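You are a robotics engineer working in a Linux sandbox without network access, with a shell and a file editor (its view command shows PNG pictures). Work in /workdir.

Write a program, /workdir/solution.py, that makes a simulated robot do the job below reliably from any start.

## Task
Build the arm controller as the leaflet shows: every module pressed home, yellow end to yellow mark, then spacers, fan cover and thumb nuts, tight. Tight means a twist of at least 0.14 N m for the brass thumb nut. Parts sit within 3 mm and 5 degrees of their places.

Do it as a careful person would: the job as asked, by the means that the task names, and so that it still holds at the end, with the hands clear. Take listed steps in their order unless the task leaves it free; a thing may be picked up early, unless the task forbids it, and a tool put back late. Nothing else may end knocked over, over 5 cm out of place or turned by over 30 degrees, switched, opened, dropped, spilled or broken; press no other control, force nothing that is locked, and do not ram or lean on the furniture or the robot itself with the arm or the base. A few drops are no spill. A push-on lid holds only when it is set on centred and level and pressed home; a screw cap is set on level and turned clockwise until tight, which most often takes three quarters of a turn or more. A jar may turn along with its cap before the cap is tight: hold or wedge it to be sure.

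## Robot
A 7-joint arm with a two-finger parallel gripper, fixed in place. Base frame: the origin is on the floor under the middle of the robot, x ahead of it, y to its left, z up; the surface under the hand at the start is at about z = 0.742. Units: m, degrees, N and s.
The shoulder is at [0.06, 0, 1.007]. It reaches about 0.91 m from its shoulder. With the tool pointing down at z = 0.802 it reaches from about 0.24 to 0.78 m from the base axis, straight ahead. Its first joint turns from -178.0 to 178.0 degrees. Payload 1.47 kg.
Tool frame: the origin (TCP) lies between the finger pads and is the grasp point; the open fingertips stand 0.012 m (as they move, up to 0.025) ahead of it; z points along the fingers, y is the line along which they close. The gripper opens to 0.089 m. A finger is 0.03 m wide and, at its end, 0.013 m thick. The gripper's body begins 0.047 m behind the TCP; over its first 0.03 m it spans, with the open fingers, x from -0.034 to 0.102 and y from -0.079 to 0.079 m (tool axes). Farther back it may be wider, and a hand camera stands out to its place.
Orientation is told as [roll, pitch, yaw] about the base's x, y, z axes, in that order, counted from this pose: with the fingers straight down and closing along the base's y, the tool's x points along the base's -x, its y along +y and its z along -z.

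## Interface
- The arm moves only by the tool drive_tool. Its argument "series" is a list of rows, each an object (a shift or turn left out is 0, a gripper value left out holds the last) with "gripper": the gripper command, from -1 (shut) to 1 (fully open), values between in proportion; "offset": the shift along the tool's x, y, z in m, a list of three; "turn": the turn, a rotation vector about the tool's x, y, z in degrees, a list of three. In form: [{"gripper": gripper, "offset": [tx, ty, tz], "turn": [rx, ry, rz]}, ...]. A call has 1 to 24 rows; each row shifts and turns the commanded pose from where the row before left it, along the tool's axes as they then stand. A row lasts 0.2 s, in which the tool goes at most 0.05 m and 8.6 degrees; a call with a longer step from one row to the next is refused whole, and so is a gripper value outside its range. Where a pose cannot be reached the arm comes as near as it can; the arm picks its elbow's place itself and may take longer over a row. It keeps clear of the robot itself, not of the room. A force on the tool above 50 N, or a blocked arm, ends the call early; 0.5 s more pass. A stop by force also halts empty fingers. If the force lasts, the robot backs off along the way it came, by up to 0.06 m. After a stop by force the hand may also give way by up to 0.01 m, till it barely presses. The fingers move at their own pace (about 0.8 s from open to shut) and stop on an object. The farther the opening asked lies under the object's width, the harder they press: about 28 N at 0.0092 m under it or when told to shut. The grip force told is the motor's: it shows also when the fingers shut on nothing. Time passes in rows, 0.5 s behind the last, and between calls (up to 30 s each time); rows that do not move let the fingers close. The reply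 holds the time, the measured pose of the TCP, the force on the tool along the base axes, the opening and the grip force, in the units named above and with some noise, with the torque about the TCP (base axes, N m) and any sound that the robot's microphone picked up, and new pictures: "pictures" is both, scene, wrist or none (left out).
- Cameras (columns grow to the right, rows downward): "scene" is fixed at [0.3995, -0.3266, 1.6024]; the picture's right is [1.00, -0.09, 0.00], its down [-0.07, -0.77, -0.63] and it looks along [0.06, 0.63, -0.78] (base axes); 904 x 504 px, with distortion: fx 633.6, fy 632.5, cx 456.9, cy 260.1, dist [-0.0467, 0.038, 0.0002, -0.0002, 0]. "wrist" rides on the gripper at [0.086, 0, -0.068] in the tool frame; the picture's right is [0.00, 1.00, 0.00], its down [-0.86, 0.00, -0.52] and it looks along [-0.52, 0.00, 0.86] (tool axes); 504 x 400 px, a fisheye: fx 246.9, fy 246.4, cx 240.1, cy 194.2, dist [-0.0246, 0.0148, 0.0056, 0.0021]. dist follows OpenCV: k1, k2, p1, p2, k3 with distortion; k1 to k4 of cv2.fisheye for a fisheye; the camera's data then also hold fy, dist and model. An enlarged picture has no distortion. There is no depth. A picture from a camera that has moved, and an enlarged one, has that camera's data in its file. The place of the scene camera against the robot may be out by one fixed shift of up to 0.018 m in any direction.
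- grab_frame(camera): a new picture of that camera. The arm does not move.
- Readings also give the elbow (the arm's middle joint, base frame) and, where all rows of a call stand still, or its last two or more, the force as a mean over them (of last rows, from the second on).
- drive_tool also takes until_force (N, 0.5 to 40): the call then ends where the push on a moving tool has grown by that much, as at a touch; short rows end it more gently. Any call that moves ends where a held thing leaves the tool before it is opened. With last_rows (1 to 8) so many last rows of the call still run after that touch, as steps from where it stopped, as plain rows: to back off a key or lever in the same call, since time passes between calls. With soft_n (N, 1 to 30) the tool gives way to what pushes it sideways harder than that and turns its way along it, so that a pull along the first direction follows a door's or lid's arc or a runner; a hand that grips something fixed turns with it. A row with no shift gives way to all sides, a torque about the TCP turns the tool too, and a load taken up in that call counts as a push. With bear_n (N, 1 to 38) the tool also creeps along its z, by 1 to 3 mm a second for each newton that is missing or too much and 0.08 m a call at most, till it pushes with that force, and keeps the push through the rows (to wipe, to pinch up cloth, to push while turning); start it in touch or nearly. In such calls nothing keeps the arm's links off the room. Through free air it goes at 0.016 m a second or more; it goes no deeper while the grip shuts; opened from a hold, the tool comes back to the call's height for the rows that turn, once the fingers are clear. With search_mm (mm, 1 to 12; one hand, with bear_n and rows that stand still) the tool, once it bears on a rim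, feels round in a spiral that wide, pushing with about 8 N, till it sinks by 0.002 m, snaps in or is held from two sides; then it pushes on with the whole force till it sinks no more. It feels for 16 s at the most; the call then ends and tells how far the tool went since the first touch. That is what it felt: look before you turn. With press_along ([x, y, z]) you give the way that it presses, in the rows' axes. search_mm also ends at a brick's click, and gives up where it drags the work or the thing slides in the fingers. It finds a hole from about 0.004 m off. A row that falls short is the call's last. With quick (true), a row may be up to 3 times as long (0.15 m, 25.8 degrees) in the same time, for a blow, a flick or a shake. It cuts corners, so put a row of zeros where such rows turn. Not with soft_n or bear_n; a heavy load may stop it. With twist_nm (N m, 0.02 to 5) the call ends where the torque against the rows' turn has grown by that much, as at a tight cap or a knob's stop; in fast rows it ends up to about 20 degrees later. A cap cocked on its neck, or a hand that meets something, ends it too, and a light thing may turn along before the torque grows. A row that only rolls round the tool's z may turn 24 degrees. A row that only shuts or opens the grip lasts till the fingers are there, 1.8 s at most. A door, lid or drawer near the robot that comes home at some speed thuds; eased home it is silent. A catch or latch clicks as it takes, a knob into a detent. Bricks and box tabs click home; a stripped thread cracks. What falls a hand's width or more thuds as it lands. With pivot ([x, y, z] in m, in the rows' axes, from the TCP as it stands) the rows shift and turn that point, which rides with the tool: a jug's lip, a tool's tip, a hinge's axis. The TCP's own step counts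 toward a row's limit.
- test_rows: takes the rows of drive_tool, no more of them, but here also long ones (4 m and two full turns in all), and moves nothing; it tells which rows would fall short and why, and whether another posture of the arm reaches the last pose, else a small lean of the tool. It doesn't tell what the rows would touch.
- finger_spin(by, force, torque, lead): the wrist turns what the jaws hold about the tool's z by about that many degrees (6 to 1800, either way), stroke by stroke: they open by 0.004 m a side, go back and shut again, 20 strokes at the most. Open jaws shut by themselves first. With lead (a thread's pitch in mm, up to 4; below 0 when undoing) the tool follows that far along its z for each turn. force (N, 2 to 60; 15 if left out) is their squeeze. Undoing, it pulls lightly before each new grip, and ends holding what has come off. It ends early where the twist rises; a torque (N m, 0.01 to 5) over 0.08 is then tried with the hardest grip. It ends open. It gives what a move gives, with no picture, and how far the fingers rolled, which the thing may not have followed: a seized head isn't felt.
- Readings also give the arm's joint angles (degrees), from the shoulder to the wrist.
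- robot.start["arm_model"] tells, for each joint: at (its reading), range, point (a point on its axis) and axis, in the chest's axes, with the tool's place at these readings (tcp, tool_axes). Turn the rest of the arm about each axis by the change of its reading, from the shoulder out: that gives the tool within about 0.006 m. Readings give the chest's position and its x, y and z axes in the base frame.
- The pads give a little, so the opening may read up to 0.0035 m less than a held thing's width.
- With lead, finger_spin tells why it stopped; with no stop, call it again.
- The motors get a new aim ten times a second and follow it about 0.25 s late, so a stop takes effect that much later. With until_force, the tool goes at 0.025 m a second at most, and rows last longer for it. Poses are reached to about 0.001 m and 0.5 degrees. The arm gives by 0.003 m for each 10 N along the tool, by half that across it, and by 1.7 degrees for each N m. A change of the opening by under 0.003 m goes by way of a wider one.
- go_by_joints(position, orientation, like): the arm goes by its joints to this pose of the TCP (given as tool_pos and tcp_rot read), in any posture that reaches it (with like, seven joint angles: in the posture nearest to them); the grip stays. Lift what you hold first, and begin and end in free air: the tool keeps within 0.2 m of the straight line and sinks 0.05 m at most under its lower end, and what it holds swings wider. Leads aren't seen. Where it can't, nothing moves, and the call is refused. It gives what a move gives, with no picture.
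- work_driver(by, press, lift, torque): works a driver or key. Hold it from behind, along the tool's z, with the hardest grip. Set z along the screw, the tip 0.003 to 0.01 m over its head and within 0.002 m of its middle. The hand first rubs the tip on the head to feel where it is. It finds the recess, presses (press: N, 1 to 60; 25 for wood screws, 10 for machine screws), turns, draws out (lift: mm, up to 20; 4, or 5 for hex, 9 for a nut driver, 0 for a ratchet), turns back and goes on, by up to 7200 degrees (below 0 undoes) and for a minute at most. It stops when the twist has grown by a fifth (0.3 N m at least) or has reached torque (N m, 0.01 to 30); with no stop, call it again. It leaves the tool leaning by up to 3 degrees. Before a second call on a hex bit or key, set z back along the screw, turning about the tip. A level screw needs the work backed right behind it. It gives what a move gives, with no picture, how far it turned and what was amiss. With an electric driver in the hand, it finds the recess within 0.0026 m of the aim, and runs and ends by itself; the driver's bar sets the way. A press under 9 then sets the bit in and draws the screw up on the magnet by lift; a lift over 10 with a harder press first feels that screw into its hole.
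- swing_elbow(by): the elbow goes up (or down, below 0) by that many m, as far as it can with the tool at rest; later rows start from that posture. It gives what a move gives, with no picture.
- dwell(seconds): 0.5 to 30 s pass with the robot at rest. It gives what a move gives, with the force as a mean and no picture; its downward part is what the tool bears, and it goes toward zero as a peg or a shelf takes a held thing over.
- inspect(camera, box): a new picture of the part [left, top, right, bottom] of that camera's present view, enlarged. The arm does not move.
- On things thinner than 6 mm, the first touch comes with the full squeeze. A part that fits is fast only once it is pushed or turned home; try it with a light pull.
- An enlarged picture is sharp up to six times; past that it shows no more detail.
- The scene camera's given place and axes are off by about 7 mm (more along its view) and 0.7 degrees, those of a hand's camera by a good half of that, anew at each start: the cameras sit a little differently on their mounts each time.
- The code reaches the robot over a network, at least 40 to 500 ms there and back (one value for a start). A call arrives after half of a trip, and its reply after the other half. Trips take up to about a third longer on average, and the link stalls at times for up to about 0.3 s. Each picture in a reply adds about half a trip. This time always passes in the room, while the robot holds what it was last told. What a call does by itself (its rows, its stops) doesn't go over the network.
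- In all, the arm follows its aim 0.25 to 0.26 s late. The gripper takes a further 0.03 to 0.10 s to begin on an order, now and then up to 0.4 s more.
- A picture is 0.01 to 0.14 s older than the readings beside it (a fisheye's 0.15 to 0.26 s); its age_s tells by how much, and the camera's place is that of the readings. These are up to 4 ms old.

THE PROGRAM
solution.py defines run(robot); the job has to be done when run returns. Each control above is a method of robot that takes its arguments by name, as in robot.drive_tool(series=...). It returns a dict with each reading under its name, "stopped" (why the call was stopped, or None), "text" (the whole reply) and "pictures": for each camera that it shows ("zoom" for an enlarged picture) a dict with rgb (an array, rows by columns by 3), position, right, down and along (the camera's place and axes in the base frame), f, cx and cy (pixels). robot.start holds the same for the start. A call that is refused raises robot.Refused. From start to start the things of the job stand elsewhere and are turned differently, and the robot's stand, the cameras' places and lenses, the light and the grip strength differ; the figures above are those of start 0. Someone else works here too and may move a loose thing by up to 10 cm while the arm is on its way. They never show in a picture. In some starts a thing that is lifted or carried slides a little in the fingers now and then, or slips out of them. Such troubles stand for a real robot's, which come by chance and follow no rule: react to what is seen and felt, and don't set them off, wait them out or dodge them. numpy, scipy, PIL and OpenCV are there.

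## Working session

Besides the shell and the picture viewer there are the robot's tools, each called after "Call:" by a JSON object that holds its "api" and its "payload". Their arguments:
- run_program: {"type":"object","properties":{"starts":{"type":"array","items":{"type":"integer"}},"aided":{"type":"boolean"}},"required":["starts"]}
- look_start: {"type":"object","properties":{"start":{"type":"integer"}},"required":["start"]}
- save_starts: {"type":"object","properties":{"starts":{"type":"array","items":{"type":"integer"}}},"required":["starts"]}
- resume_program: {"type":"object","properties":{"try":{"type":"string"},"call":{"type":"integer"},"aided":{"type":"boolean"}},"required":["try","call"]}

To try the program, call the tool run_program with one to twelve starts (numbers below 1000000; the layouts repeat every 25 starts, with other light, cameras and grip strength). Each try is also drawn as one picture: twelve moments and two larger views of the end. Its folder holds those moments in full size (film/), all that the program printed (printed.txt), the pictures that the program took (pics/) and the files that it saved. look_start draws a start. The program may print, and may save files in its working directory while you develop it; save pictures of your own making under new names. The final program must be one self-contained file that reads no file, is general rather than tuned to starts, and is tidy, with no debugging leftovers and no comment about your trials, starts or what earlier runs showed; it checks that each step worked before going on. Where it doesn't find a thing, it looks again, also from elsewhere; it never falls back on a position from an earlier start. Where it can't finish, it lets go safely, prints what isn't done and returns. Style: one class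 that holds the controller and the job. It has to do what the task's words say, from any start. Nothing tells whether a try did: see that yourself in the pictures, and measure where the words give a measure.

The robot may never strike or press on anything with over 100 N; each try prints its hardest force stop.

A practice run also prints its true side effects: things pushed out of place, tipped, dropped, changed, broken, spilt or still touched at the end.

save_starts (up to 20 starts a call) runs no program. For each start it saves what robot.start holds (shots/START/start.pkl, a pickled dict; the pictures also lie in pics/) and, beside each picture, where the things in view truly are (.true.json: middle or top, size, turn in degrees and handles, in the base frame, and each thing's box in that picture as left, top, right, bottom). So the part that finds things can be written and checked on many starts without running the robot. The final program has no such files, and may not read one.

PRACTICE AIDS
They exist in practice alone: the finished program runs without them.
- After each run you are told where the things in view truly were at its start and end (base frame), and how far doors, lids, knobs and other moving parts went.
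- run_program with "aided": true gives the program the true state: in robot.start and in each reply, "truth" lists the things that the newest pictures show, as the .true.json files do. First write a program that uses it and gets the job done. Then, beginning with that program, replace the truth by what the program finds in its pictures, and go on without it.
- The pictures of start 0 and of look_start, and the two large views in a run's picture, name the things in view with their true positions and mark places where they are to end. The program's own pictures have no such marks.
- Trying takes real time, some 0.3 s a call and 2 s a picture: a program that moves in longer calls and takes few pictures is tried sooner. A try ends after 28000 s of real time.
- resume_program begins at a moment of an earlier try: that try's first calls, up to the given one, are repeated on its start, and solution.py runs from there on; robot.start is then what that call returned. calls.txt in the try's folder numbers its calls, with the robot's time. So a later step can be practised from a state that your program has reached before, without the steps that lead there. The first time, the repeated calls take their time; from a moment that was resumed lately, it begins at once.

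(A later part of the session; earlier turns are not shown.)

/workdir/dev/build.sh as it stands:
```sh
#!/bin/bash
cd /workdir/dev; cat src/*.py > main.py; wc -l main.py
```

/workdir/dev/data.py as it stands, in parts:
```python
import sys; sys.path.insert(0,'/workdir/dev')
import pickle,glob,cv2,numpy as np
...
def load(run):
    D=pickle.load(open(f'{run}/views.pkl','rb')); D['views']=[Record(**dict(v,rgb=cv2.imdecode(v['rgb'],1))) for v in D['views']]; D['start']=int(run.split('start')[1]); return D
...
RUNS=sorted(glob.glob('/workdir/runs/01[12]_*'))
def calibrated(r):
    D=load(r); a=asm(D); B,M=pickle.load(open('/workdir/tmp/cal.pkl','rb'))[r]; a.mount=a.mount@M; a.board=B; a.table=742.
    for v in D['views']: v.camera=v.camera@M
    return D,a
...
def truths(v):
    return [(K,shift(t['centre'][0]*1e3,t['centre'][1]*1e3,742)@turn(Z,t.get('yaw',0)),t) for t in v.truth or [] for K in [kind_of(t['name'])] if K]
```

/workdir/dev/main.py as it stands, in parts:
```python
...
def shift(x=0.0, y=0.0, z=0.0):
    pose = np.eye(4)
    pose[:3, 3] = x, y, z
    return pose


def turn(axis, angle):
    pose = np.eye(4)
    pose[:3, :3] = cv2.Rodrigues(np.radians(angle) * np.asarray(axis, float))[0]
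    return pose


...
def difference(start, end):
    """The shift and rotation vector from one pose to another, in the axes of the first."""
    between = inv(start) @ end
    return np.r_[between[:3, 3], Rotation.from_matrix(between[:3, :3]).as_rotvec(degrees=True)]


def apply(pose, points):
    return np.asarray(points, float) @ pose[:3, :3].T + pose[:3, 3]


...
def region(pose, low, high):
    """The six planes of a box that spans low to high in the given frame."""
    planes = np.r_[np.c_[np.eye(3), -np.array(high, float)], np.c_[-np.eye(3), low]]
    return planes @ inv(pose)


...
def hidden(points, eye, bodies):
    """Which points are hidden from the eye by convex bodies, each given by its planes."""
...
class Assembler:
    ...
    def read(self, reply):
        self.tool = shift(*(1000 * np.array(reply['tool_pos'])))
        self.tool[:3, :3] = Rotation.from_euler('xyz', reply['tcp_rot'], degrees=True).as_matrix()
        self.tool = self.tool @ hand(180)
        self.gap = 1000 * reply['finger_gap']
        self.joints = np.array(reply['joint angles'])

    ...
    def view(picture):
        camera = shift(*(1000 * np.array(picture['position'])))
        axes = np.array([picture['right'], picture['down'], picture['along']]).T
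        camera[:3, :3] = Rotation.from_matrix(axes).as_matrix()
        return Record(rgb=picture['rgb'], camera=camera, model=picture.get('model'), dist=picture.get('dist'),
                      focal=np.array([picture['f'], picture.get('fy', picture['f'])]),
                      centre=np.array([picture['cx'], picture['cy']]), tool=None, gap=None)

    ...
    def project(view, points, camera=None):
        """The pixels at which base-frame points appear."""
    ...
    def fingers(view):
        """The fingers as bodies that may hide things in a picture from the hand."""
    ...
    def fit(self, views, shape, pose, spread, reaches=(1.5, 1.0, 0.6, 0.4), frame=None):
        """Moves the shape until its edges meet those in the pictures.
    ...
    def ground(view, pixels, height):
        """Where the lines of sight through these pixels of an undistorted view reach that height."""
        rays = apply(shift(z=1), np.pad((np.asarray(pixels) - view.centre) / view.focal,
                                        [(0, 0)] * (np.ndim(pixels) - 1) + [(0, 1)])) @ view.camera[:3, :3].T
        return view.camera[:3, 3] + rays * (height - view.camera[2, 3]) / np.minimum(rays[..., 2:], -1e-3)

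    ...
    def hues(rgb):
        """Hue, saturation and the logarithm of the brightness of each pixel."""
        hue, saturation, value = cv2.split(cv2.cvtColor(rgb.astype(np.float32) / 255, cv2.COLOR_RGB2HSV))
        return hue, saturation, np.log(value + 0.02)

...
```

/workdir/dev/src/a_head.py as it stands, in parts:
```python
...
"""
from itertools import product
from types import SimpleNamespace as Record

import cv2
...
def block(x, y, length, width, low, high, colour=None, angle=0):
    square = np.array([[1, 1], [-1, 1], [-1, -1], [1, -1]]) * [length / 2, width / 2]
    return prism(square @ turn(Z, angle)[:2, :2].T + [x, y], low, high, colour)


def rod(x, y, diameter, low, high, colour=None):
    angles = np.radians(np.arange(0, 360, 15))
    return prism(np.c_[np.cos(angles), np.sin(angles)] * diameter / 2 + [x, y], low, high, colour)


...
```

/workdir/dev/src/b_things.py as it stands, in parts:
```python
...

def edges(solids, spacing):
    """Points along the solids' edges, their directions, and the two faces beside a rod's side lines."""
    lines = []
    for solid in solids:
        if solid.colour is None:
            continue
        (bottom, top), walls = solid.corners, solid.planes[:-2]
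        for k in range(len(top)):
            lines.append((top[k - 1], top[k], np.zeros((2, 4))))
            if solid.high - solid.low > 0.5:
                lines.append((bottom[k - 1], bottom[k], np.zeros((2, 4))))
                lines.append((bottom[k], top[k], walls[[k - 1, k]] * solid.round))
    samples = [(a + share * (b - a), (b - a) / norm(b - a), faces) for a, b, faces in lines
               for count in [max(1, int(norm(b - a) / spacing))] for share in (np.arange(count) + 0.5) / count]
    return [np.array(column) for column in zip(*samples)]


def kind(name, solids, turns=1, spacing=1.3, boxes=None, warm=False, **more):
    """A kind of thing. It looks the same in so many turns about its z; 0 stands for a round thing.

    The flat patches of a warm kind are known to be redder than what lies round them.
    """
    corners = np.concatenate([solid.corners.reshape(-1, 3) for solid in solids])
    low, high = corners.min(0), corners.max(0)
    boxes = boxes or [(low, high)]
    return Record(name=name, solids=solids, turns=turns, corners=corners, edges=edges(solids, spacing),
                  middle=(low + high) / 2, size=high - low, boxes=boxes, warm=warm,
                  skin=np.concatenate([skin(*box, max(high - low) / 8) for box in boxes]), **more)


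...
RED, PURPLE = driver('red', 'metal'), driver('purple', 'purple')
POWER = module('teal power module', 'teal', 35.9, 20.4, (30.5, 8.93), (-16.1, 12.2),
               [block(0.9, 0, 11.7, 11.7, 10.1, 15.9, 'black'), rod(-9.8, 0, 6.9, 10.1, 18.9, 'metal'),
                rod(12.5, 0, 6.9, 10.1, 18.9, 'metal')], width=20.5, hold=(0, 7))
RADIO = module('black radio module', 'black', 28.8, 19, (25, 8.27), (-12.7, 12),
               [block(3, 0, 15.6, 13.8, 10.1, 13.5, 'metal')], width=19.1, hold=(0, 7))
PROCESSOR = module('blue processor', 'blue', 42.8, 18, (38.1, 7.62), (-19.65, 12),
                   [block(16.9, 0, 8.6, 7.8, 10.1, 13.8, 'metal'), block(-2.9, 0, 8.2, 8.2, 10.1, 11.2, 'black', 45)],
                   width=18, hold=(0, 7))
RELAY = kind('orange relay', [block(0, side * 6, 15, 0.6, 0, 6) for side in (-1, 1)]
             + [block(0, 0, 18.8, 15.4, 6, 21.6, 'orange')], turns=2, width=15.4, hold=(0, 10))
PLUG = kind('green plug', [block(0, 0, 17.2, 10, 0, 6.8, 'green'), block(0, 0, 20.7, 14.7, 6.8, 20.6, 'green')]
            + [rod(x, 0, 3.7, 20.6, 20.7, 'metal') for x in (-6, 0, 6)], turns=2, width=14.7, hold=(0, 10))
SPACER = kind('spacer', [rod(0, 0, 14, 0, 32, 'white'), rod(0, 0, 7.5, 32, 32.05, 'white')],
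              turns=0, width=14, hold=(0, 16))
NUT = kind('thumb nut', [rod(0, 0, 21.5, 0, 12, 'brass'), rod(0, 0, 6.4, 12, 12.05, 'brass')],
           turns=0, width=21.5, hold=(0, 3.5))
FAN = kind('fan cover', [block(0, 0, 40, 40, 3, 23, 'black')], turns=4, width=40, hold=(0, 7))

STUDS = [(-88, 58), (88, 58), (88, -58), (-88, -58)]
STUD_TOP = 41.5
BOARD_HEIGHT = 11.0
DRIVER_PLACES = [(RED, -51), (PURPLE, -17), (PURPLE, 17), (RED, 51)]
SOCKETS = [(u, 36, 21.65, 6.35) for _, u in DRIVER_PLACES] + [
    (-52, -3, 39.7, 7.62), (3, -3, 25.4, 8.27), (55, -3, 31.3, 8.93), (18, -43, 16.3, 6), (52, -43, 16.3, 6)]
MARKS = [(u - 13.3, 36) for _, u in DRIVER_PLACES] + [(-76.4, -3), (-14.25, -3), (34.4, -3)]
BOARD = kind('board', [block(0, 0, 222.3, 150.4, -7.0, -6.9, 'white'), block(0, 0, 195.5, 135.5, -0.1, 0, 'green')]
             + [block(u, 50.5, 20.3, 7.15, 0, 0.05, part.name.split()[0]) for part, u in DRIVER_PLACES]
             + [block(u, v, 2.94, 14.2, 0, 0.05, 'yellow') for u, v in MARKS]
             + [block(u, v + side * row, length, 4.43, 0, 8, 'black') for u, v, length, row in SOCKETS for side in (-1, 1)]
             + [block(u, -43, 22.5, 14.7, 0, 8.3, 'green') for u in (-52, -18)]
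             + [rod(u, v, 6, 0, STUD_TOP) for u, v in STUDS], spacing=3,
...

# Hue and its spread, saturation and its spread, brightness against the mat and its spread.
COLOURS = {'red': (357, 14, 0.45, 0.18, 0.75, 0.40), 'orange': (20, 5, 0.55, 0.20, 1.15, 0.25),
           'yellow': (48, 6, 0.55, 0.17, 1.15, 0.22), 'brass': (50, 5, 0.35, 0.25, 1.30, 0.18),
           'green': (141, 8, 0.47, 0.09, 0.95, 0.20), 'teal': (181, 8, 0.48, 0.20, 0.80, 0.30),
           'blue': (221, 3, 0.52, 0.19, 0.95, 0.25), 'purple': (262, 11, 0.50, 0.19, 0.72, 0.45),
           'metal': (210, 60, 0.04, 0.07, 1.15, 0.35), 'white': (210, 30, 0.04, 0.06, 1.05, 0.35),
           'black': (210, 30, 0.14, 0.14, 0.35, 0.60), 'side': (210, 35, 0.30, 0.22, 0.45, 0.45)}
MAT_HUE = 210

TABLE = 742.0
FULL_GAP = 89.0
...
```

View /workdir/tmp/m.png

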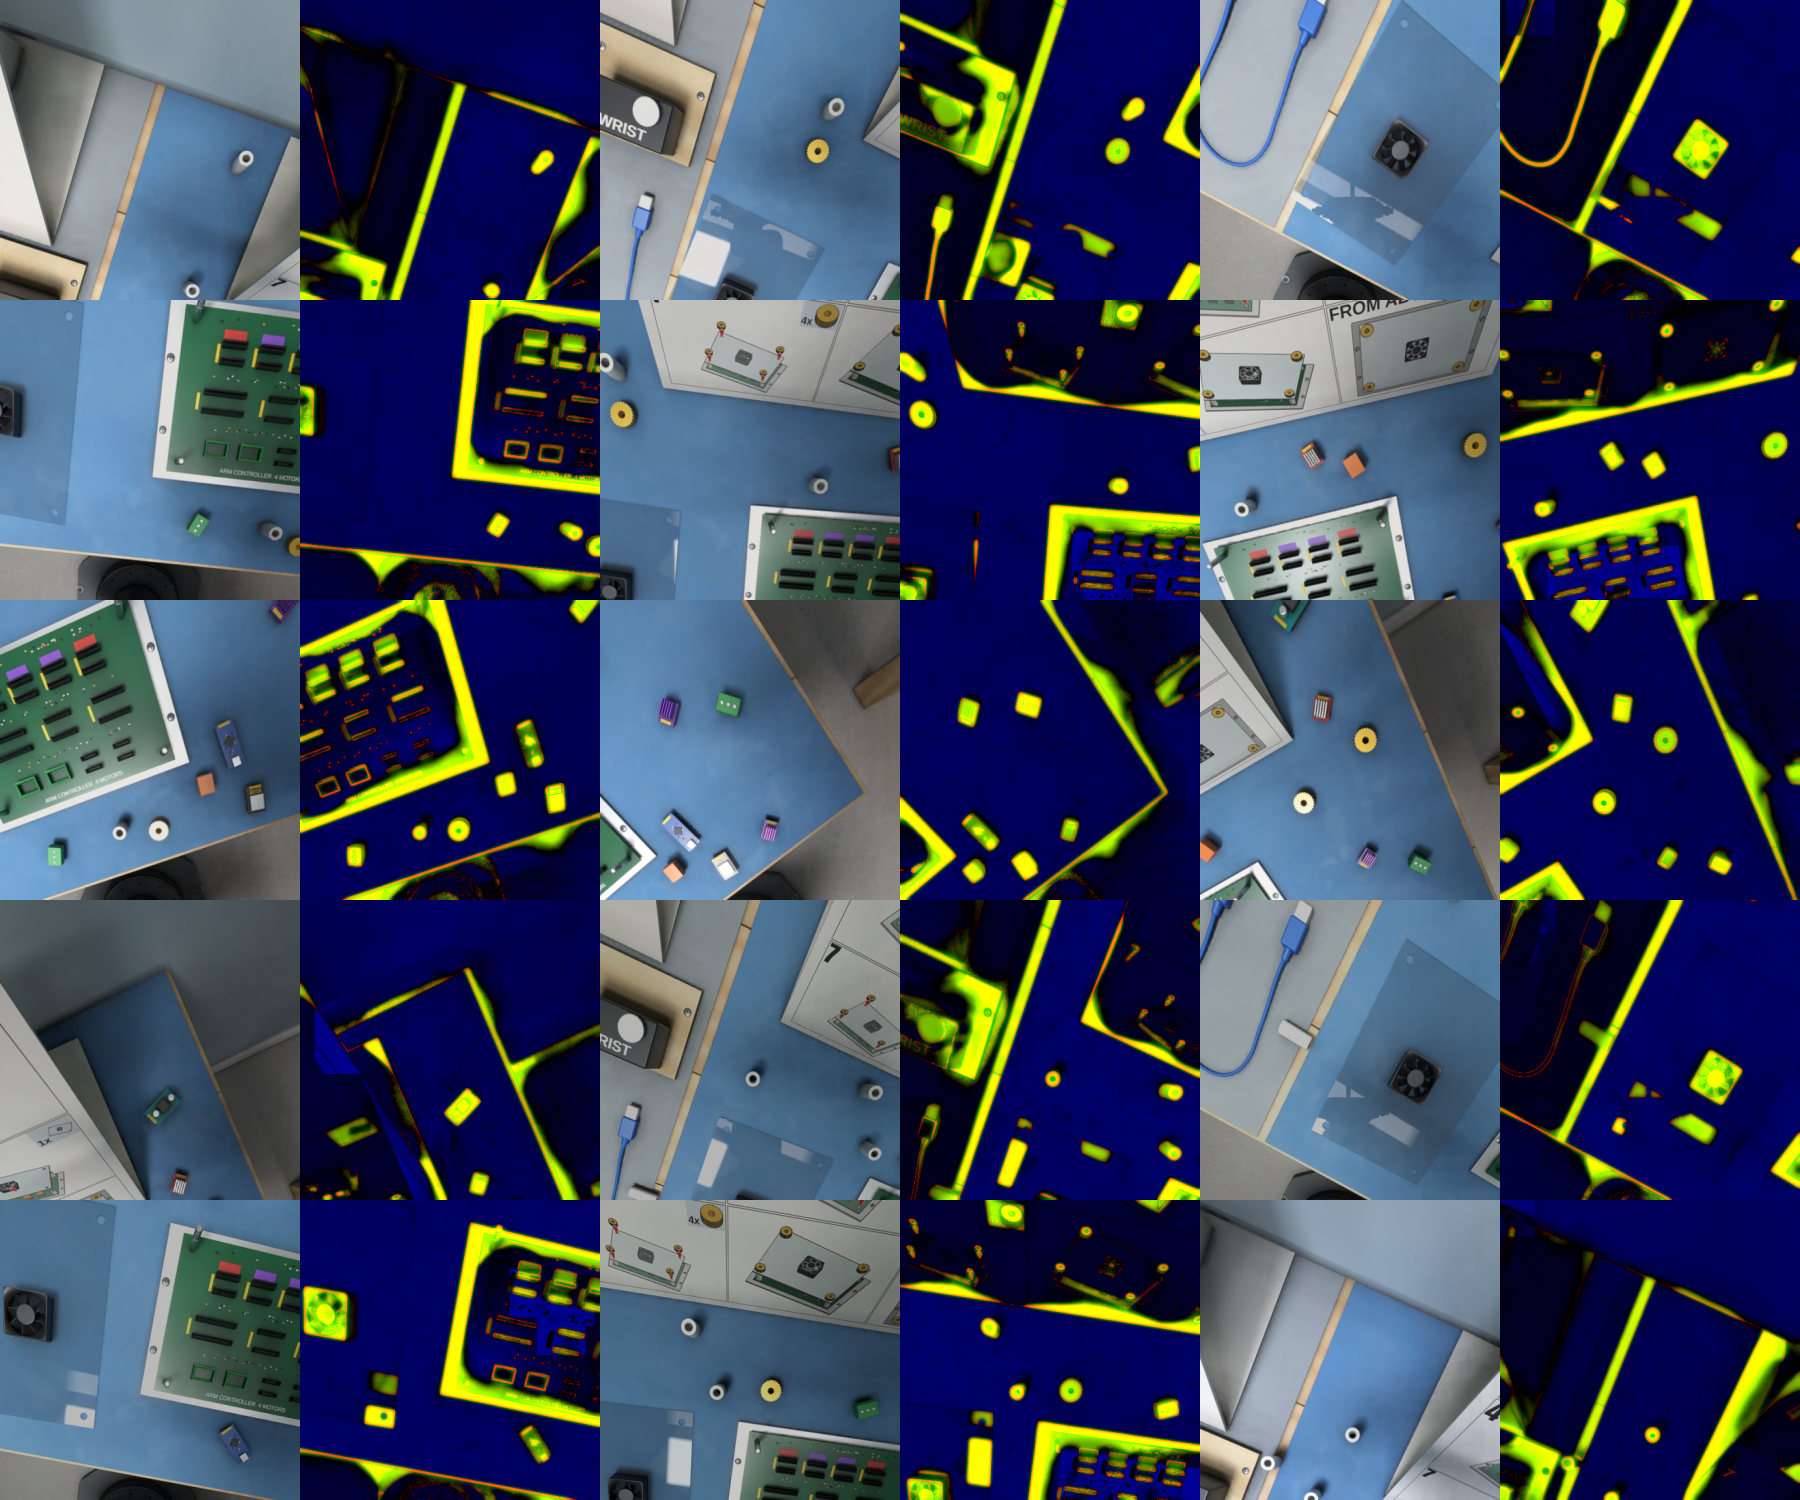

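```bash
cd /workdir; cat > dev/src/e_find.py <<'E'

    # ------------------------------------------------------------ finding parts by their colours

    @staticmethod
    def ground(view, pixels, height):
        """Where the lines of sight through these pixels of an undistorted view reach that height."""
        plane = (np.asarray(pixels) - view.centre) / view.focal
        rays = plane @ view.camera[:3, :2].T + view.camera[:3, 2]
        return view.camera[:3, 3] + rays * (height - view.camera[2, 3]) / np.minimum(rays[..., 2:], -1e-3)

    @staticmethod
    def hues(rgb):
        """Hue, saturation and the logarithm of the brightness of each pixel."""
        hue, saturation, value = cv2.split(cv2.cvtColor(rgb.astype(np.float32) / 255, cv2.COLOR_RGB2HSV))
        return hue, saturation, np.log(value + 0.02)

    def weigh(self, view, bodies):
        """A small copy of the view that tells how much better each colour explains a pixel than the ground does.

        Pixels that show one of the bodies tell nothing.
        """
        middle = self.ground(view, np.array(view.rgb.shape[1::-1]) / 2, self.table)
        factor = min(1.0, 1.3 * norm(middle - view.camera[:3, 3]) / view.focal[0])
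        sheet = Record(**{**vars(view), 'focal': view.focal * factor, 'centre': (view.centre + 0.5) * factor - 0.5})
        sheet.rgb = cv2.resize(view.rgb, None, fx=factor, fy=factor, interpolation=cv2.INTER_AREA)
        hue, saturation, light = self.hues(sheet.rgb)
        chroma = saturation * np.exp(1j * np.radians(hue))

        def likeness(hue, hue_spread, saturation, saturation_spread, level, level_spread):
            turned = chroma * np.exp(-1j * np.radians(hue))
            across = 0.022 + saturation * np.radians(hue_spread)
            distance = (((turned.real - saturation) / saturation_spread) ** 2 + (turned.imag / across) ** 2
                        + ((light - level) / level_spread) ** 2)
            return 1 / np.square(np.square(1 + distance / 5)) / (across * saturation_spread * level_spread)

        mat = ((abs(hue - MAT_HUE) < 7) & (saturation > 0.35)).astype(np.float32) + 1e-4
        share, *sums = cv2.split(cv2.blur(cv2.merge([mat, mat * hue, mat * saturation, mat * light]), (71, 71)))
        mat = [total / share for total in sums]
        colours = {name: likeness(*colour[:4], mat[2] + np.log(colour[4]), colour[5]) for name, colour in COLOURS.items()}
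        plain = 1 + 0.1 * colours.pop('wood')
        for tint, depth, level in (mat, self.hues(cv2.medianBlur(sheet.rgb, 91))):
            plain += 0.35 * likeness(tint, 1, depth, 0.04, level, 0.13) + 0.15 * likeness(tint, 3, depth, 0.07, level - 0.5, 0.45)
        rows, columns = np.mgrid[1:hue.shape[0]:3, 1:hue.shape[1]:3]
        points = self.ground(sheet, np.dstack([columns, rows]), self.table).reshape(-1, 3)
        covered = hidden(points, view.camera[:3, 3], list(bodies) + self.fingers(view)).reshape(rows.shape)
        sheet.open = cv2.resize(ndimage.binary_dilation(covered).astype(np.uint8), hue.shape[::-1]) == 0
        sheet.evidence = {name: (np.log((1 + colour) / plain) * sheet.open).astype(np.float32) for name, colour in colours.items()}
        sheet.strange = np.max(list(sheet.evidence.values()), 0).clip(0, 4)
        sheet.evidence['ground'] = -0.5 * sheet.strange
        return sheet

    def paint(self, sheet, shape, pose):
        """The shape's patches of colour and the ground round it, as masks, and the pixel of their upper left corner."""
        solids = sorted((solid for solid in shape.solids if solid.colour),
                        key=lambda solid: solid.high * np.sign(pose[2, 2] + 0.3))
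        pixels = self.project(sheet, apply(pose, np.concatenate([solid.corners for solid in solids], 1)))
        corner = np.floor(pixels.min((0, 1))).astype(int) - 7
        pixels = ((pixels - corner) * 16).astype(np.int32)
        labels = np.zeros(pixels.max((0, 1))[::-1] // 16 + 8, np.uint8)
        names, first = [None] + list(sheet.evidence), 0
        for name, thickness in (('ground', 12), (None, 5)):
            cv2.polylines(labels, [cv2.convexHull(pixels.reshape(-1, 2))], True, names.index(name), thickness, cv2.LINE_8, 4)
        for solid in solids:
            own = pixels[:, first:first + solid.corners.shape[1]]
            first += own.shape[1]
            for name, points in (('side', own), (solid.colour, own[1] if pose[2, 2] > 0.9 else own)):
                cv2.fillConvexPoly(labels, cv2.convexHull(points.reshape(-1, 2)), names.index(name), cv2.LINE_8, 4)
        present = np.flatnonzero(np.bincount(labels.ravel()))[1:]
        return {names[label]: (labels == label).astype(np.float32) for label in present}, corner

    def score(self, sheet, shape, pose, slack):
        """How well the shape's colours fit at the best shift by up to so many pixels, and that shift."""
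        masks, corner = self.paint(sheet, shape, pose)
        scores = 0
        for name, mask in masks.items():
            size = np.array(mask.shape[::-1]) + 2 * slack
            window = cv2.getRectSubPix(sheet.evidence[name], size.tolist(), (corner - slack + (size - 1) / 2).tolist())
            scores = scores + cv2.matchTemplate(window, mask, cv2.TM_CCORR)
        _, best, _, place = cv2.minMaxLoc(scores)
        return best, np.array(place) - slack

    def match(self, sheet, pixel, shape, rest, height):
        """The best fit of the shape near the pixel, if it rests in that way at that height."""
        top = height + 0.75 * apply(rest, shape.corners)[:, 2].max()
        spot = self.ground(sheet, pixel, top)
        span = 360 if rest[2, 2] < 0.9 else 360 // shape.turns if shape.turns else 1
        poses = [shift(*spot[:2], height) @ turn(Z, yaw) @ rest for yaw in range(0, span, 15)]
        (score, step), pose = max(((self.score(sheet, shape, pose, 18), pose) for pose in poses), key=lambda entry: entry[0][0])
        return Record(kind=shape, score=score, pose=shift(*(self.ground(sheet, pixel + step, top) - spot)) @ pose)
E
sed -i "s/'side': (210, 35, 0.30, 0.22, 0.45, 0.45)}/'side': (210, 35, 0.30, 0.22, 0.45, 0.45),\n           'wood': (34, 4, 0.33, 0.10, 1.05, 0.30)}/" dev/src/b_things.py
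dev/build.sh
cat > tmp/t2.py <<'E'
import os; os.environ['OMP_NUM_THREADS']=os.environ['OPENBLAS_NUM_THREADS']='1'
import sys; sys.path.insert(0,'/workdir/dev')
from data import *
import time
KS=(RED,PURPLE,POWER,RADIO,PROCESSOR,RELAY,PLUG,SPACER,NUT,FAN)
out=[]
for r in RUNS[int(sys.argv[1])::2]:
  D,a=calibrated(r); V=D['views']; B=a.board; t0=time.time()
  leaf=region(B@shift(0,183,-11)@turn(X,-30),(-215,0,0),(215,300,300))
  bodies=[region(B,*b) for b in BOARD.boxes[:2]]
  for i,v in enumerate(V):
    if v.tag!='tile': continue
    lf=region(B@shift({11:-70,2:0}.get(D['start'],0),183,-11)@turn(X,-30),(-215,0,0),(215,300,300))
    s=a.weigh(v,bodies+[lf]); st=cv2.GaussianBlur(s.strange,(0,0),5)
    for k in range(25):
        _,m,_,p=cv2.minMaxLoc(st)
        if m<.9: break
        p=np.array(p); g=apply(inv(B),a.ground(s,p,755))
        cv2.circle(st,p.tolist(),18,0,-1)
        if abs(g[0])>375 or g[1]<-180 or g[1]>380 or (p<18).any() or (p>np.array(st.shape[::-1])-18).any(): continue
        c=sorted([a.match(s,p,K,np.eye(4),742) for K in KS],key=lambda x:-x.score)
        for x in c[:3]:
            x.pose,_,x.q=a.fit([v],x.kind,x.pose,(2,2,.01,.01,.01,8),(2,1.2,.7,.5)); x.score=a.score(s,x.kind,x.pose,1)[0]
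            mk,_=a.paint(s,x.kind,x.pose); x.area=sum(m.sum() for n,m in mk.items() if n!='ground')
        c=sorted(c[:3],key=lambda x:-x.score)
        px=a.project(s,apply(c[0].pose,c[0].kind.corners)); h=cv2.convexHull(px.astype(np.int32)); cv2.fillConvexPoly(st,h,0); cv2.polylines(st,[h],True,0,12)
        tr=[(K.name,T) for K,T,t in truths(v) if norm((T-c[0].pose)[:2,3])<12]
        out.append(dict(start=D['start'],run=r,i=i,p=p,peak=m,c=[(x.kind.name,x.score,x.q,x.area,x.pose) for x in c],tr=tr,g=g,crop=cv2.getRectSubPix(s.rgb,(70,70),p.tolist())))
  print(D['start'],time.time()-t0,len(out))
pickle.dump(out,open(f'/workdir/tmp/det{sys.argv[1]}.pkl','wb'))
E
python3 tmp/t2.py 0 & python3 tmp/t2.py 1; wait
cat > tmp/t3.py <<'E'
import sys; sys.path.insert(0,'/workdir/dev')
from data import *
O=pickle.load(open('/workdir/tmp/det0.pkl','rb'))+pickle.load(open('/workdir/tmp/det1.pkl','rb'))
good={}; bad=[]
for o in O:
    n,s,q,ar,T=o['c'][0]
    ok=o['tr'] and o['tr'][0][0]==n
    if ok:
        d=difference(o['tr'][0][1],T); per={'orange relay':180,'green plug':180,'fan cover':90,'spacer':1e-3,'thumb nut':1e-3}.get(n,360); e=(d[5]+per/2)%per-per/2
        ok=abs(e)<6 and norm(d[:2])<3 or n=='spacer' and norm(d[:2])<3
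    if ok: good.setdefault(n,[]).append((s/ar,q,s-o['c'][1][1],o['peak']))
    else: bad.append(o)
for n,g in good.items(): g=np.array(g); print(n,len(g),'mean',np.percentile(g[:,0],[0,10,50]),'q',np.percentile(g[:,1],[0,10,50]),'margin',np.percentile(g[:,2],[0,10,50]),'peak',g[:,3].min())
ims=[]
bad.sort(key=lambda o:-o['c'][0][1]/o['c'][0][3]*o['c'][0][2])
for o in bad:
    n,s,q,ar,T=o['c'][0]
    if n=='thumb nut' and s/ar>2 and q>.6: continue
    im=cv2.resize(o['crop'],(120,120)); 
    for k,t in enumerate((n.split()[-1 if n[0] in 'tgo' else 0]+(' T:'+o['tr'][0][0][:5] if o['tr'] else ''),'%.1f %.2f'%(s/ar,q))): cv2.putText(im,t,(2,12+102*k),0,.42,(255,255,0) if not o['tr'] else (255,0,0),1)
    ims.append(im)
print(len(bad),len(ims)); sheet(ims[:135],15)
E
python3 tmp/t3.py
```

```text
621 main.py
2 55.369686126708984 135
4 62.50929379463196 285
6 57.04440474510193 420
8 75.74231052398682 600
11 54.90802049636841 734
26 68.21712279319763 899
0 57.098956823349 138
3 53.5452516078949 267
5 61.069037199020386 413
7 71.09177827835083 584
10 63.018088817596436 736
12 53.222432374954224 865
9 60.98013234138489 1013
spacer 89 mean [1.59 2.44 3.29] q [0.62 0.79 0.88] margin [ 304.74  947.85 1732.24] peak 1.7176578044891357
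fan cover 21 mean [0.33 0.91 2.28] q [0.48 0.63 0.71] margin [ 156.71 1817.38 5789.95] peak 1.4754853248596191
orange relay 43 mean [1.23 2.06 3.66] q [0.57 0.82 0.94] margin [ 721.85 1534.81 2604.25] peak 1.5618373155593872
blue processor 26 mean [1.03 1.38 2.  ] q [0.52 0.69 0.89] margin [ 194.57  793.99 3279.03] peak 1.3154579401016235
green plug 42 mean [2.82 3.28 3.99] q [0.6  0.67 0.76] margin [1857.17 1973.38 3048.77] peak 1.6163592338562012
red driver 40 mean [2.08 2.57 3.13] q [0.78 0.82 0.91] margin [ 11.25 479.91 934.55] peak 1.402826189994812
teal power module 30 mean [2.49 2.66 3.23] q [0.73 0.78 0.83] margin [ 520.3   993.49 3193.03] peak 1.7032593488693237
purple driver 43 mean [1.76 1.9  2.34] q [0.71 0.8  0.88] margin [  35.06  720.25 1416.05] peak 1.1539521217346191
black radio module 28 mean [2.25 2.78 3.21] q [0.79 0.83 0.92] margin [ 895.35 1070.61 1577.51] peak 0.932413637638092
thumb nut 3 mean [3.4  3.43 3.55] q [0.85 0.85 0.86] margin [ 875.54 1336.01 3177.87] peak 3.4277615547180176
1547 1455
```

View /workdir/tmp/m.png

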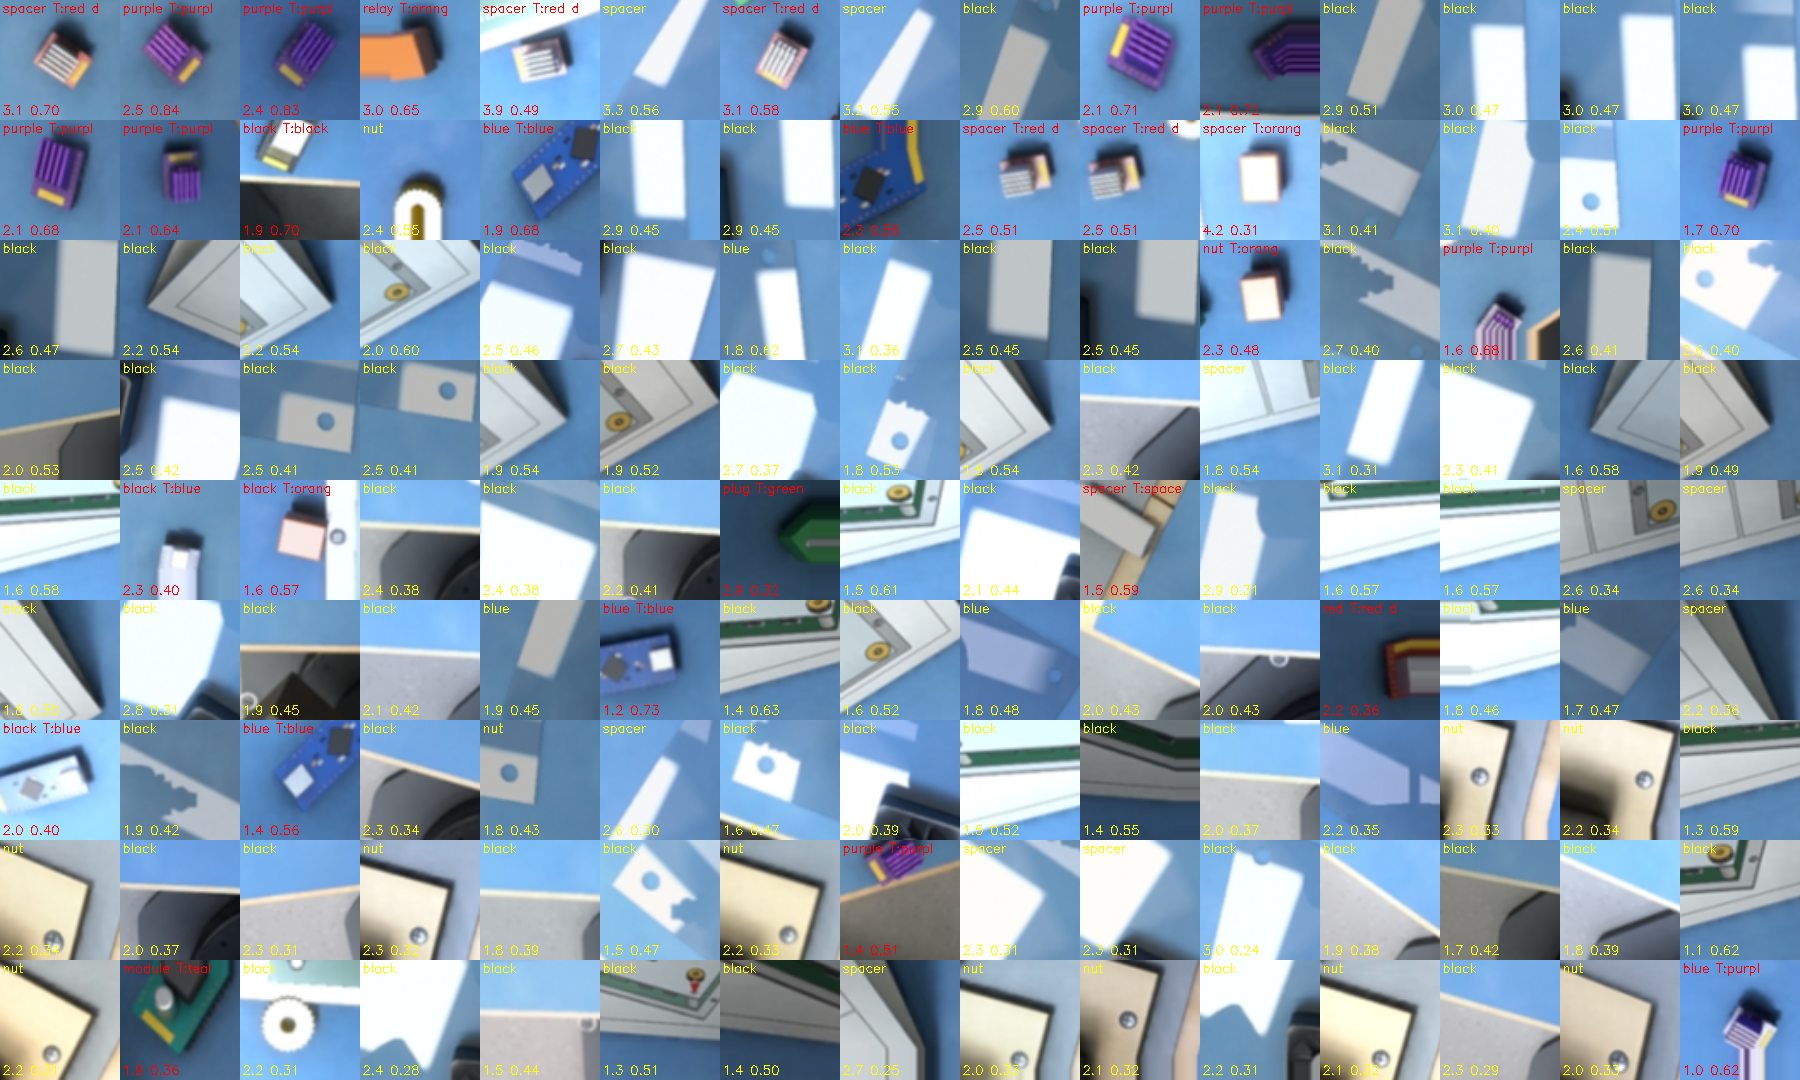

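```bash
cd /workdir; python3 - <<'E'
s=open('dev/src/e_find.py').read()
s=s.replace("""        plain = 1 + 0.1 * colours.pop('wood')
        for tint, depth, level in (mat, self.hues(cv2.medianBlur(sheet.rgb, 91))):
""","""        plain = 1 + 0.1 * colours.pop('wood')
        for name in ('red', 'orange', 'yellow', 'teal', 'blue', 'purple', 'black'):
            colours[name] += 0.1 * likeness(COLOURS[name][0], 15, 0.12, 0.1, mat[2] + 0.2, 0.25)
        local = cv2.resize(cv2.medianBlur(sheet.rgb[::2, ::2].copy(), 57), hue.shape[::-1])
        for tint, depth, level in (mat, self.hues(local)):
""")
s=s.replace("solids = sorted((solid for solid in shape.solids if solid.colour),","solids = sorted((solid for solid in shape.solids if solid.colour in COLOURS),")
i=s.index("    def match(")
s=s[:i]+'''    def match(self, sheet, pixel, shape, rest, height):
        """The best fit of the shape's colours near the pixel, if it rests in that way at that height."""
        top = height + 0.75 * apply(rest, shape.corners)[:, 2].max()

        def trial(pose, slack):
            score, step = self.score(sheet, shape, pose, slack)
            way = self.ground(sheet, pixel + step, top) - self.ground(sheet, pixel, top)
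            return Record(kind=shape, score=score, pose=shift(*way) @ pose)

        span = 360 if rest[2, 2] < 0.9 else 360 // shape.turns if shape.turns else 1
        spot = shift(*self.ground(sheet, pixel, top)[:2], height)
        best = max((trial(spot @ turn(Z, yaw) @ rest, 20) for yaw in range(0, span, 18)), key=attrgetter('score'))
        spot = shift(*best.pose[:3, 3])
        return max((trial(spot @ turn(Z, yaw) @ inv(spot) @ best.pose, 3) for yaw in range(-12, 13, 4)), key=attrgetter('score'))

    def verify(self, view, sheet, shape, pose):
        """A sighting of the shape near the pose, with a merit from 0 to 1 for its edges and colours."""
        lean = 0.01 if pose[2, 2] > 0.999 else 5
        pose, _, quality = self.fit([view], shape, pose, (2, 2, lean / 5, lean, lean, 6), (2, 1.2, 0.7, 0.5))
        masks, corner = self.paint(sheet, shape, pose)
        area = sum(mask.sum() for name, mask in masks.items() if name != 'ground')
        score = self.score(sheet, shape, pose, 1)[0]
        whole = (corner > -7).all() and (corner + masks['ground'].shape[::-1] < np.array(sheet.open.shape[::-1]) + 7).all()
        return Record(kind=shape, pose=pose, score=score * quality, merit=whole * quality * np.clip(score / area / 1.5, 0, 1),
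                      outline=np.argwhere(sum(masks.values()).T > 0) + corner, checked=False, quality=quality, mean=score/area)

    def identify(self, view, sheet, pixel, shapes, lying, height):
        """The sighting that best explains what stands out at the pixel."""
        patches = {name: cv2.getRectSubPix(sheet.evidence[name], (36, 36), pixel.tolist()) for name in sheet.evidence}
        bounds = [np.max([patches[name] for name in shape.colours], 0).clip(0).sum() for shape in shapes]
        guesses = sorted((self.match(sheet, pixel, shape, rest, height) for shape, bound in zip(shapes, bounds)
                          if bound >= 0.8 * max(bounds) for rest in (shape.rests if lying else [np.eye(4)])),
                         key=attrgetter('score'), reverse=True)
        return max((self.verify(view, sheet, guess.kind, guess.pose @ turn(Z, yaw)) for guess in guesses[:4]
                    if guess.score >= guesses[0].score - 0.4 * abs(guesses[0].score)
                    for yaw in ((0, 90) if guess.kind is COVER else (0,))), key=attrgetter('score'))

    def sightings(self, view, shapes, bodies, lying=False, height=None):
        """All parts of these shapes that the view shows, leaving out what the bodies take up."""
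        height = self.table if height is None else height
        sheet = self.weigh(view, bodies)
        xx, xy, yy = (ndimage.gaussian_filter(sheet.strange, 11, order) for order in ((0, 2), (1, 1), (2, 0)))
        roundness = 11 ** 2 * (-(xx + yy) / 2 - np.hypot((xx - yy) / 2, xy)) * sheet.open
        found = []
        for _ in range(20):
            _, peak, _, pixel = cv2.minMaxLoc(roundness)
            if peak < 0.2:
                break
            cv2.circle(roundness, pixel, 16, 0, -1)
            seen = self.identify(view, sheet, np.array(pixel), shapes, lying, height)
            seen.peak=peak; seen.pixel=pixel; seen.sheet=sheet
            if seen.merit > 0.3:
                cv2.fillConvexPoly(roundness, cv2.convexHull(seen.outline), 0)
            found.append(seen)
        return found
'''
open('dev/src/e_find.py','w').write(s)
s=open('dev/src/a_head.py').read()
s=s.replace("from itertools import product\n","from itertools import product\nfrom operator import attrgetter\n")
open('dev/src/a_head.py','w').write(s)
s=open('dev/src/b_things.py').read()
s=s.replace("""FAN = kind('fan cover', [block(0, 0, 40, 40, 3, 23, 'black')], turns=4, width=40, hold=(0, 7))

STUDS = [(-88, 58), (88, 58), (88, -58), (-88, -58)]
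""","""STUDS = [(-88, 58), (88, 58), (88, -58), (-88, -58)]
COVER = kind('fan cover', [block(0, 0, 40, 40, 3, 23.3, 'black'), block(0, 0, 200, 140, 2.9, 3, 'clear')]
             + [rod(u, v, 9, 2.9, 3, 'clear') for u, v in STUDS], turns=4, spacing=2.5, width=40, hold=(0, 7),
             boxes=[((-100, -70, 0), (100, 70, 3)), ((-20, -20, 3), (20, 20, 23))])
KINDS = [RED, PURPLE, POWER, RADIO, PROCESSOR, RELAY, PLUG, SPACER, COVER, NUT]

""")
s=s.replace("middle=(low + high) / 2, size=high - low, boxes=boxes, warm=warm,","middle=(low + high) / 2, size=high - low, boxes=boxes, warm=warm,\n                  colours={'side'} | {solid.colour for solid in solids if solid.colour in COLOURS},")
i=s.index("# Hue and its spread"); j=s.index("TABLE = 742.0")
col=s[i:j]; s=s[:i]+s[j:]
s=s.replace("def edges(solids",col+"\ndef edges(solids")
open('dev/src/b_things.py','w').write(s)
s=open('dev/data.py').read().replace("FAN)","COVER)"); open('dev/data.py','w').write(s)
E
dev/build.sh
cat > tmp/t2.py <<'E'
import os; os.environ['OMP_NUM_THREADS']=os.environ['OPENBLAS_NUM_THREADS']='1'
import sys; sys.path.insert(0,'/workdir/dev')
from data import *
import time
out=[]
for r in RUNS[int(sys.argv[1])::2]:
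  D,a=calibrated(r); V=D['views']; B=a.board; t0=time.time()
  bodies=[region(B,*b) for b in BOARD.boxes[:2]]+[region(B,lo+(-20,),hi+(-10,)) for lo,hi in (((-900,-900),(-380,900)),((355,-900),(900,900)),((-900,-900),(900,-185)),((-900,378),(900,900)))]
  for i,v in enumerate(V):
    if v.tag!=sys.argv[2]: continue
    lf=region(B@shift({11:-70,5:-20,10:-10}.get(D['start'],0),178,-11)@turn(X,-30),(-220,0,-100),(220,300,300))
    lf=np.r_[lf,region(B,(-900,178,-900),(900,900,900))[4:5]]
    for x in a.sightings(v,KINDS,bodies+[lf]):
        tr=[(K.name,T) for K,T,t in truths(v) if norm((T-x.pose)[:2,3])<12]
        out.append(dict(start=D['start'],run=r,i=i,peak=x.peak,n=x.kind.name,merit=x.merit,q=x.quality,mean=x.mean,T=x.pose,tr=tr,crop=cv2.getRectSubPix(x.sheet.rgb,(70,70),x.pixel)))
  print(D['start'],round(time.time()-t0),len(out),end='; ')
pickle.dump(out,open(f'/workdir/tmp/det{sys.argv[1]}.pkl','wb'))
E
python3 tmp/t2.py 0 tile & python3 tmp/t2.py 1 tile; wait
cat > tmp/t3.py <<'E'
import sys; sys.path.insert(0,'/workdir/dev')
from data import *
O=pickle.load(open('/workdir/tmp/det0.pkl','rb'))+pickle.load(open('/workdir/tmp/det1.pkl','rb'))
good={}; bad=[]
for o in O:
    n=o['n']
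    ok=o['tr'] and o['tr'][0][0]==n
    if ok:
        d=difference(o['tr'][0][1],o['T']); per={'orange relay':180,'green plug':180,'fan cover':180,'spacer':1e-3,'thumb nut':1e-3}.get(n,360); e=(d[5]+per/2)%per-per/2
        ok=abs(e)<4 and norm(d[:2])<2 or n=='spacer' and norm(d[:2])<2; o['e']='%.0f %.0f'%(e,norm(d[:2]))
    if n=='thumb nut' and o['merit']>.65 and not o['tr']: ok=True
    if o['merit']==0: continue
    if ok: good.setdefault(n,[]).append((o['mean'],o['q'],o['merit'],o['peak']))
    else: bad.append(o)
print()
for n,g in good.items(): g=np.array(g); print(n,len(g),'mean',np.percentile(g[:,0],[0,10,50]),'q',np.percentile(g[:,1],[0,10,50]),'merit',np.percentile(g[:,2],[0,10,50]),'peak',g[:,3].min().round(2))
ims=[]
bad.sort(key=lambda o:-o['merit']-bool(o['tr']))
for o in bad:
    n=o['n']
    im=cv2.resize(o['crop'],(120,120)); 
    for k,t in enumerate((n.split()[-1 if n[0] in 'tgo' else 0]+(' T:'+o['tr'][0][0][:5] if o['tr'] else ''),'%.1f %.2f '%(o['mean'],o['q'])+o.get('e',''))): cv2.putText(im,t,(2,12+102*k),0,.42,(255,255,0) if not o['tr'] else (255,0,0),1)
    ims.append(im)
print(len(bad),len(ims)); sheet(ims[:90],15)
E
python3 tmp/t3.py
```

```text
677 main.py
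2 24 84; 4 24 180; 6 28 288; 8 33 413; 11 26 507; 26 34 622; 0 30 104; 3 28 212; 5 28 326; 7 33 439; 10 31 549; 12 21 632; 9 30 733; 
spacer 81 mean [1.48 2.49 3.39] q [0.62 0.78 0.88] merit [0.62 0.78 0.88] peak 0.47
thumb nut 70 mean [2.13 2.68 3.3 ] q [0.79 0.82 0.87] merit [0.79 0.82 0.87] peak 0.76
orange relay 41 mean [1.3  2.04 3.66] q [0.7  0.83 0.94] merit [0.7  0.83 0.92] peak 0.32
blue processor 26 mean [1.59 1.81 2.14] q [0.76 0.87 0.91] merit [0.76 0.87 0.91] peak 0.5
green plug 40 mean [2.97 3.31 4.05] q [0.62 0.64 0.75] merit [0.62 0.64 0.75] peak 0.74
purple driver 40 mean [1.8  2.04 2.49] q [0.78 0.83 0.88] merit [0.78 0.83 0.88] peak 0.79
red driver 42 mean [2.12 2.61 3.11] q [0.78 0.82 0.9 ] merit [0.78 0.82 0.9 ] peak 0.79
teal power module 26 mean [2.55 3.11 3.43] q [0.74 0.78 0.83] merit [0.74 0.78 0.83] peak 0.64
black radio module 25 mean [2.29 2.86 3.27] q [0.78 0.85 0.93] merit [0.78 0.85 0.93] peak 0.8
fan cover 12 mean [1.73 2.   2.74] q [0.69 0.71 0.78] merit [0.69 0.71 0.78] peak 0.37
416 416
```

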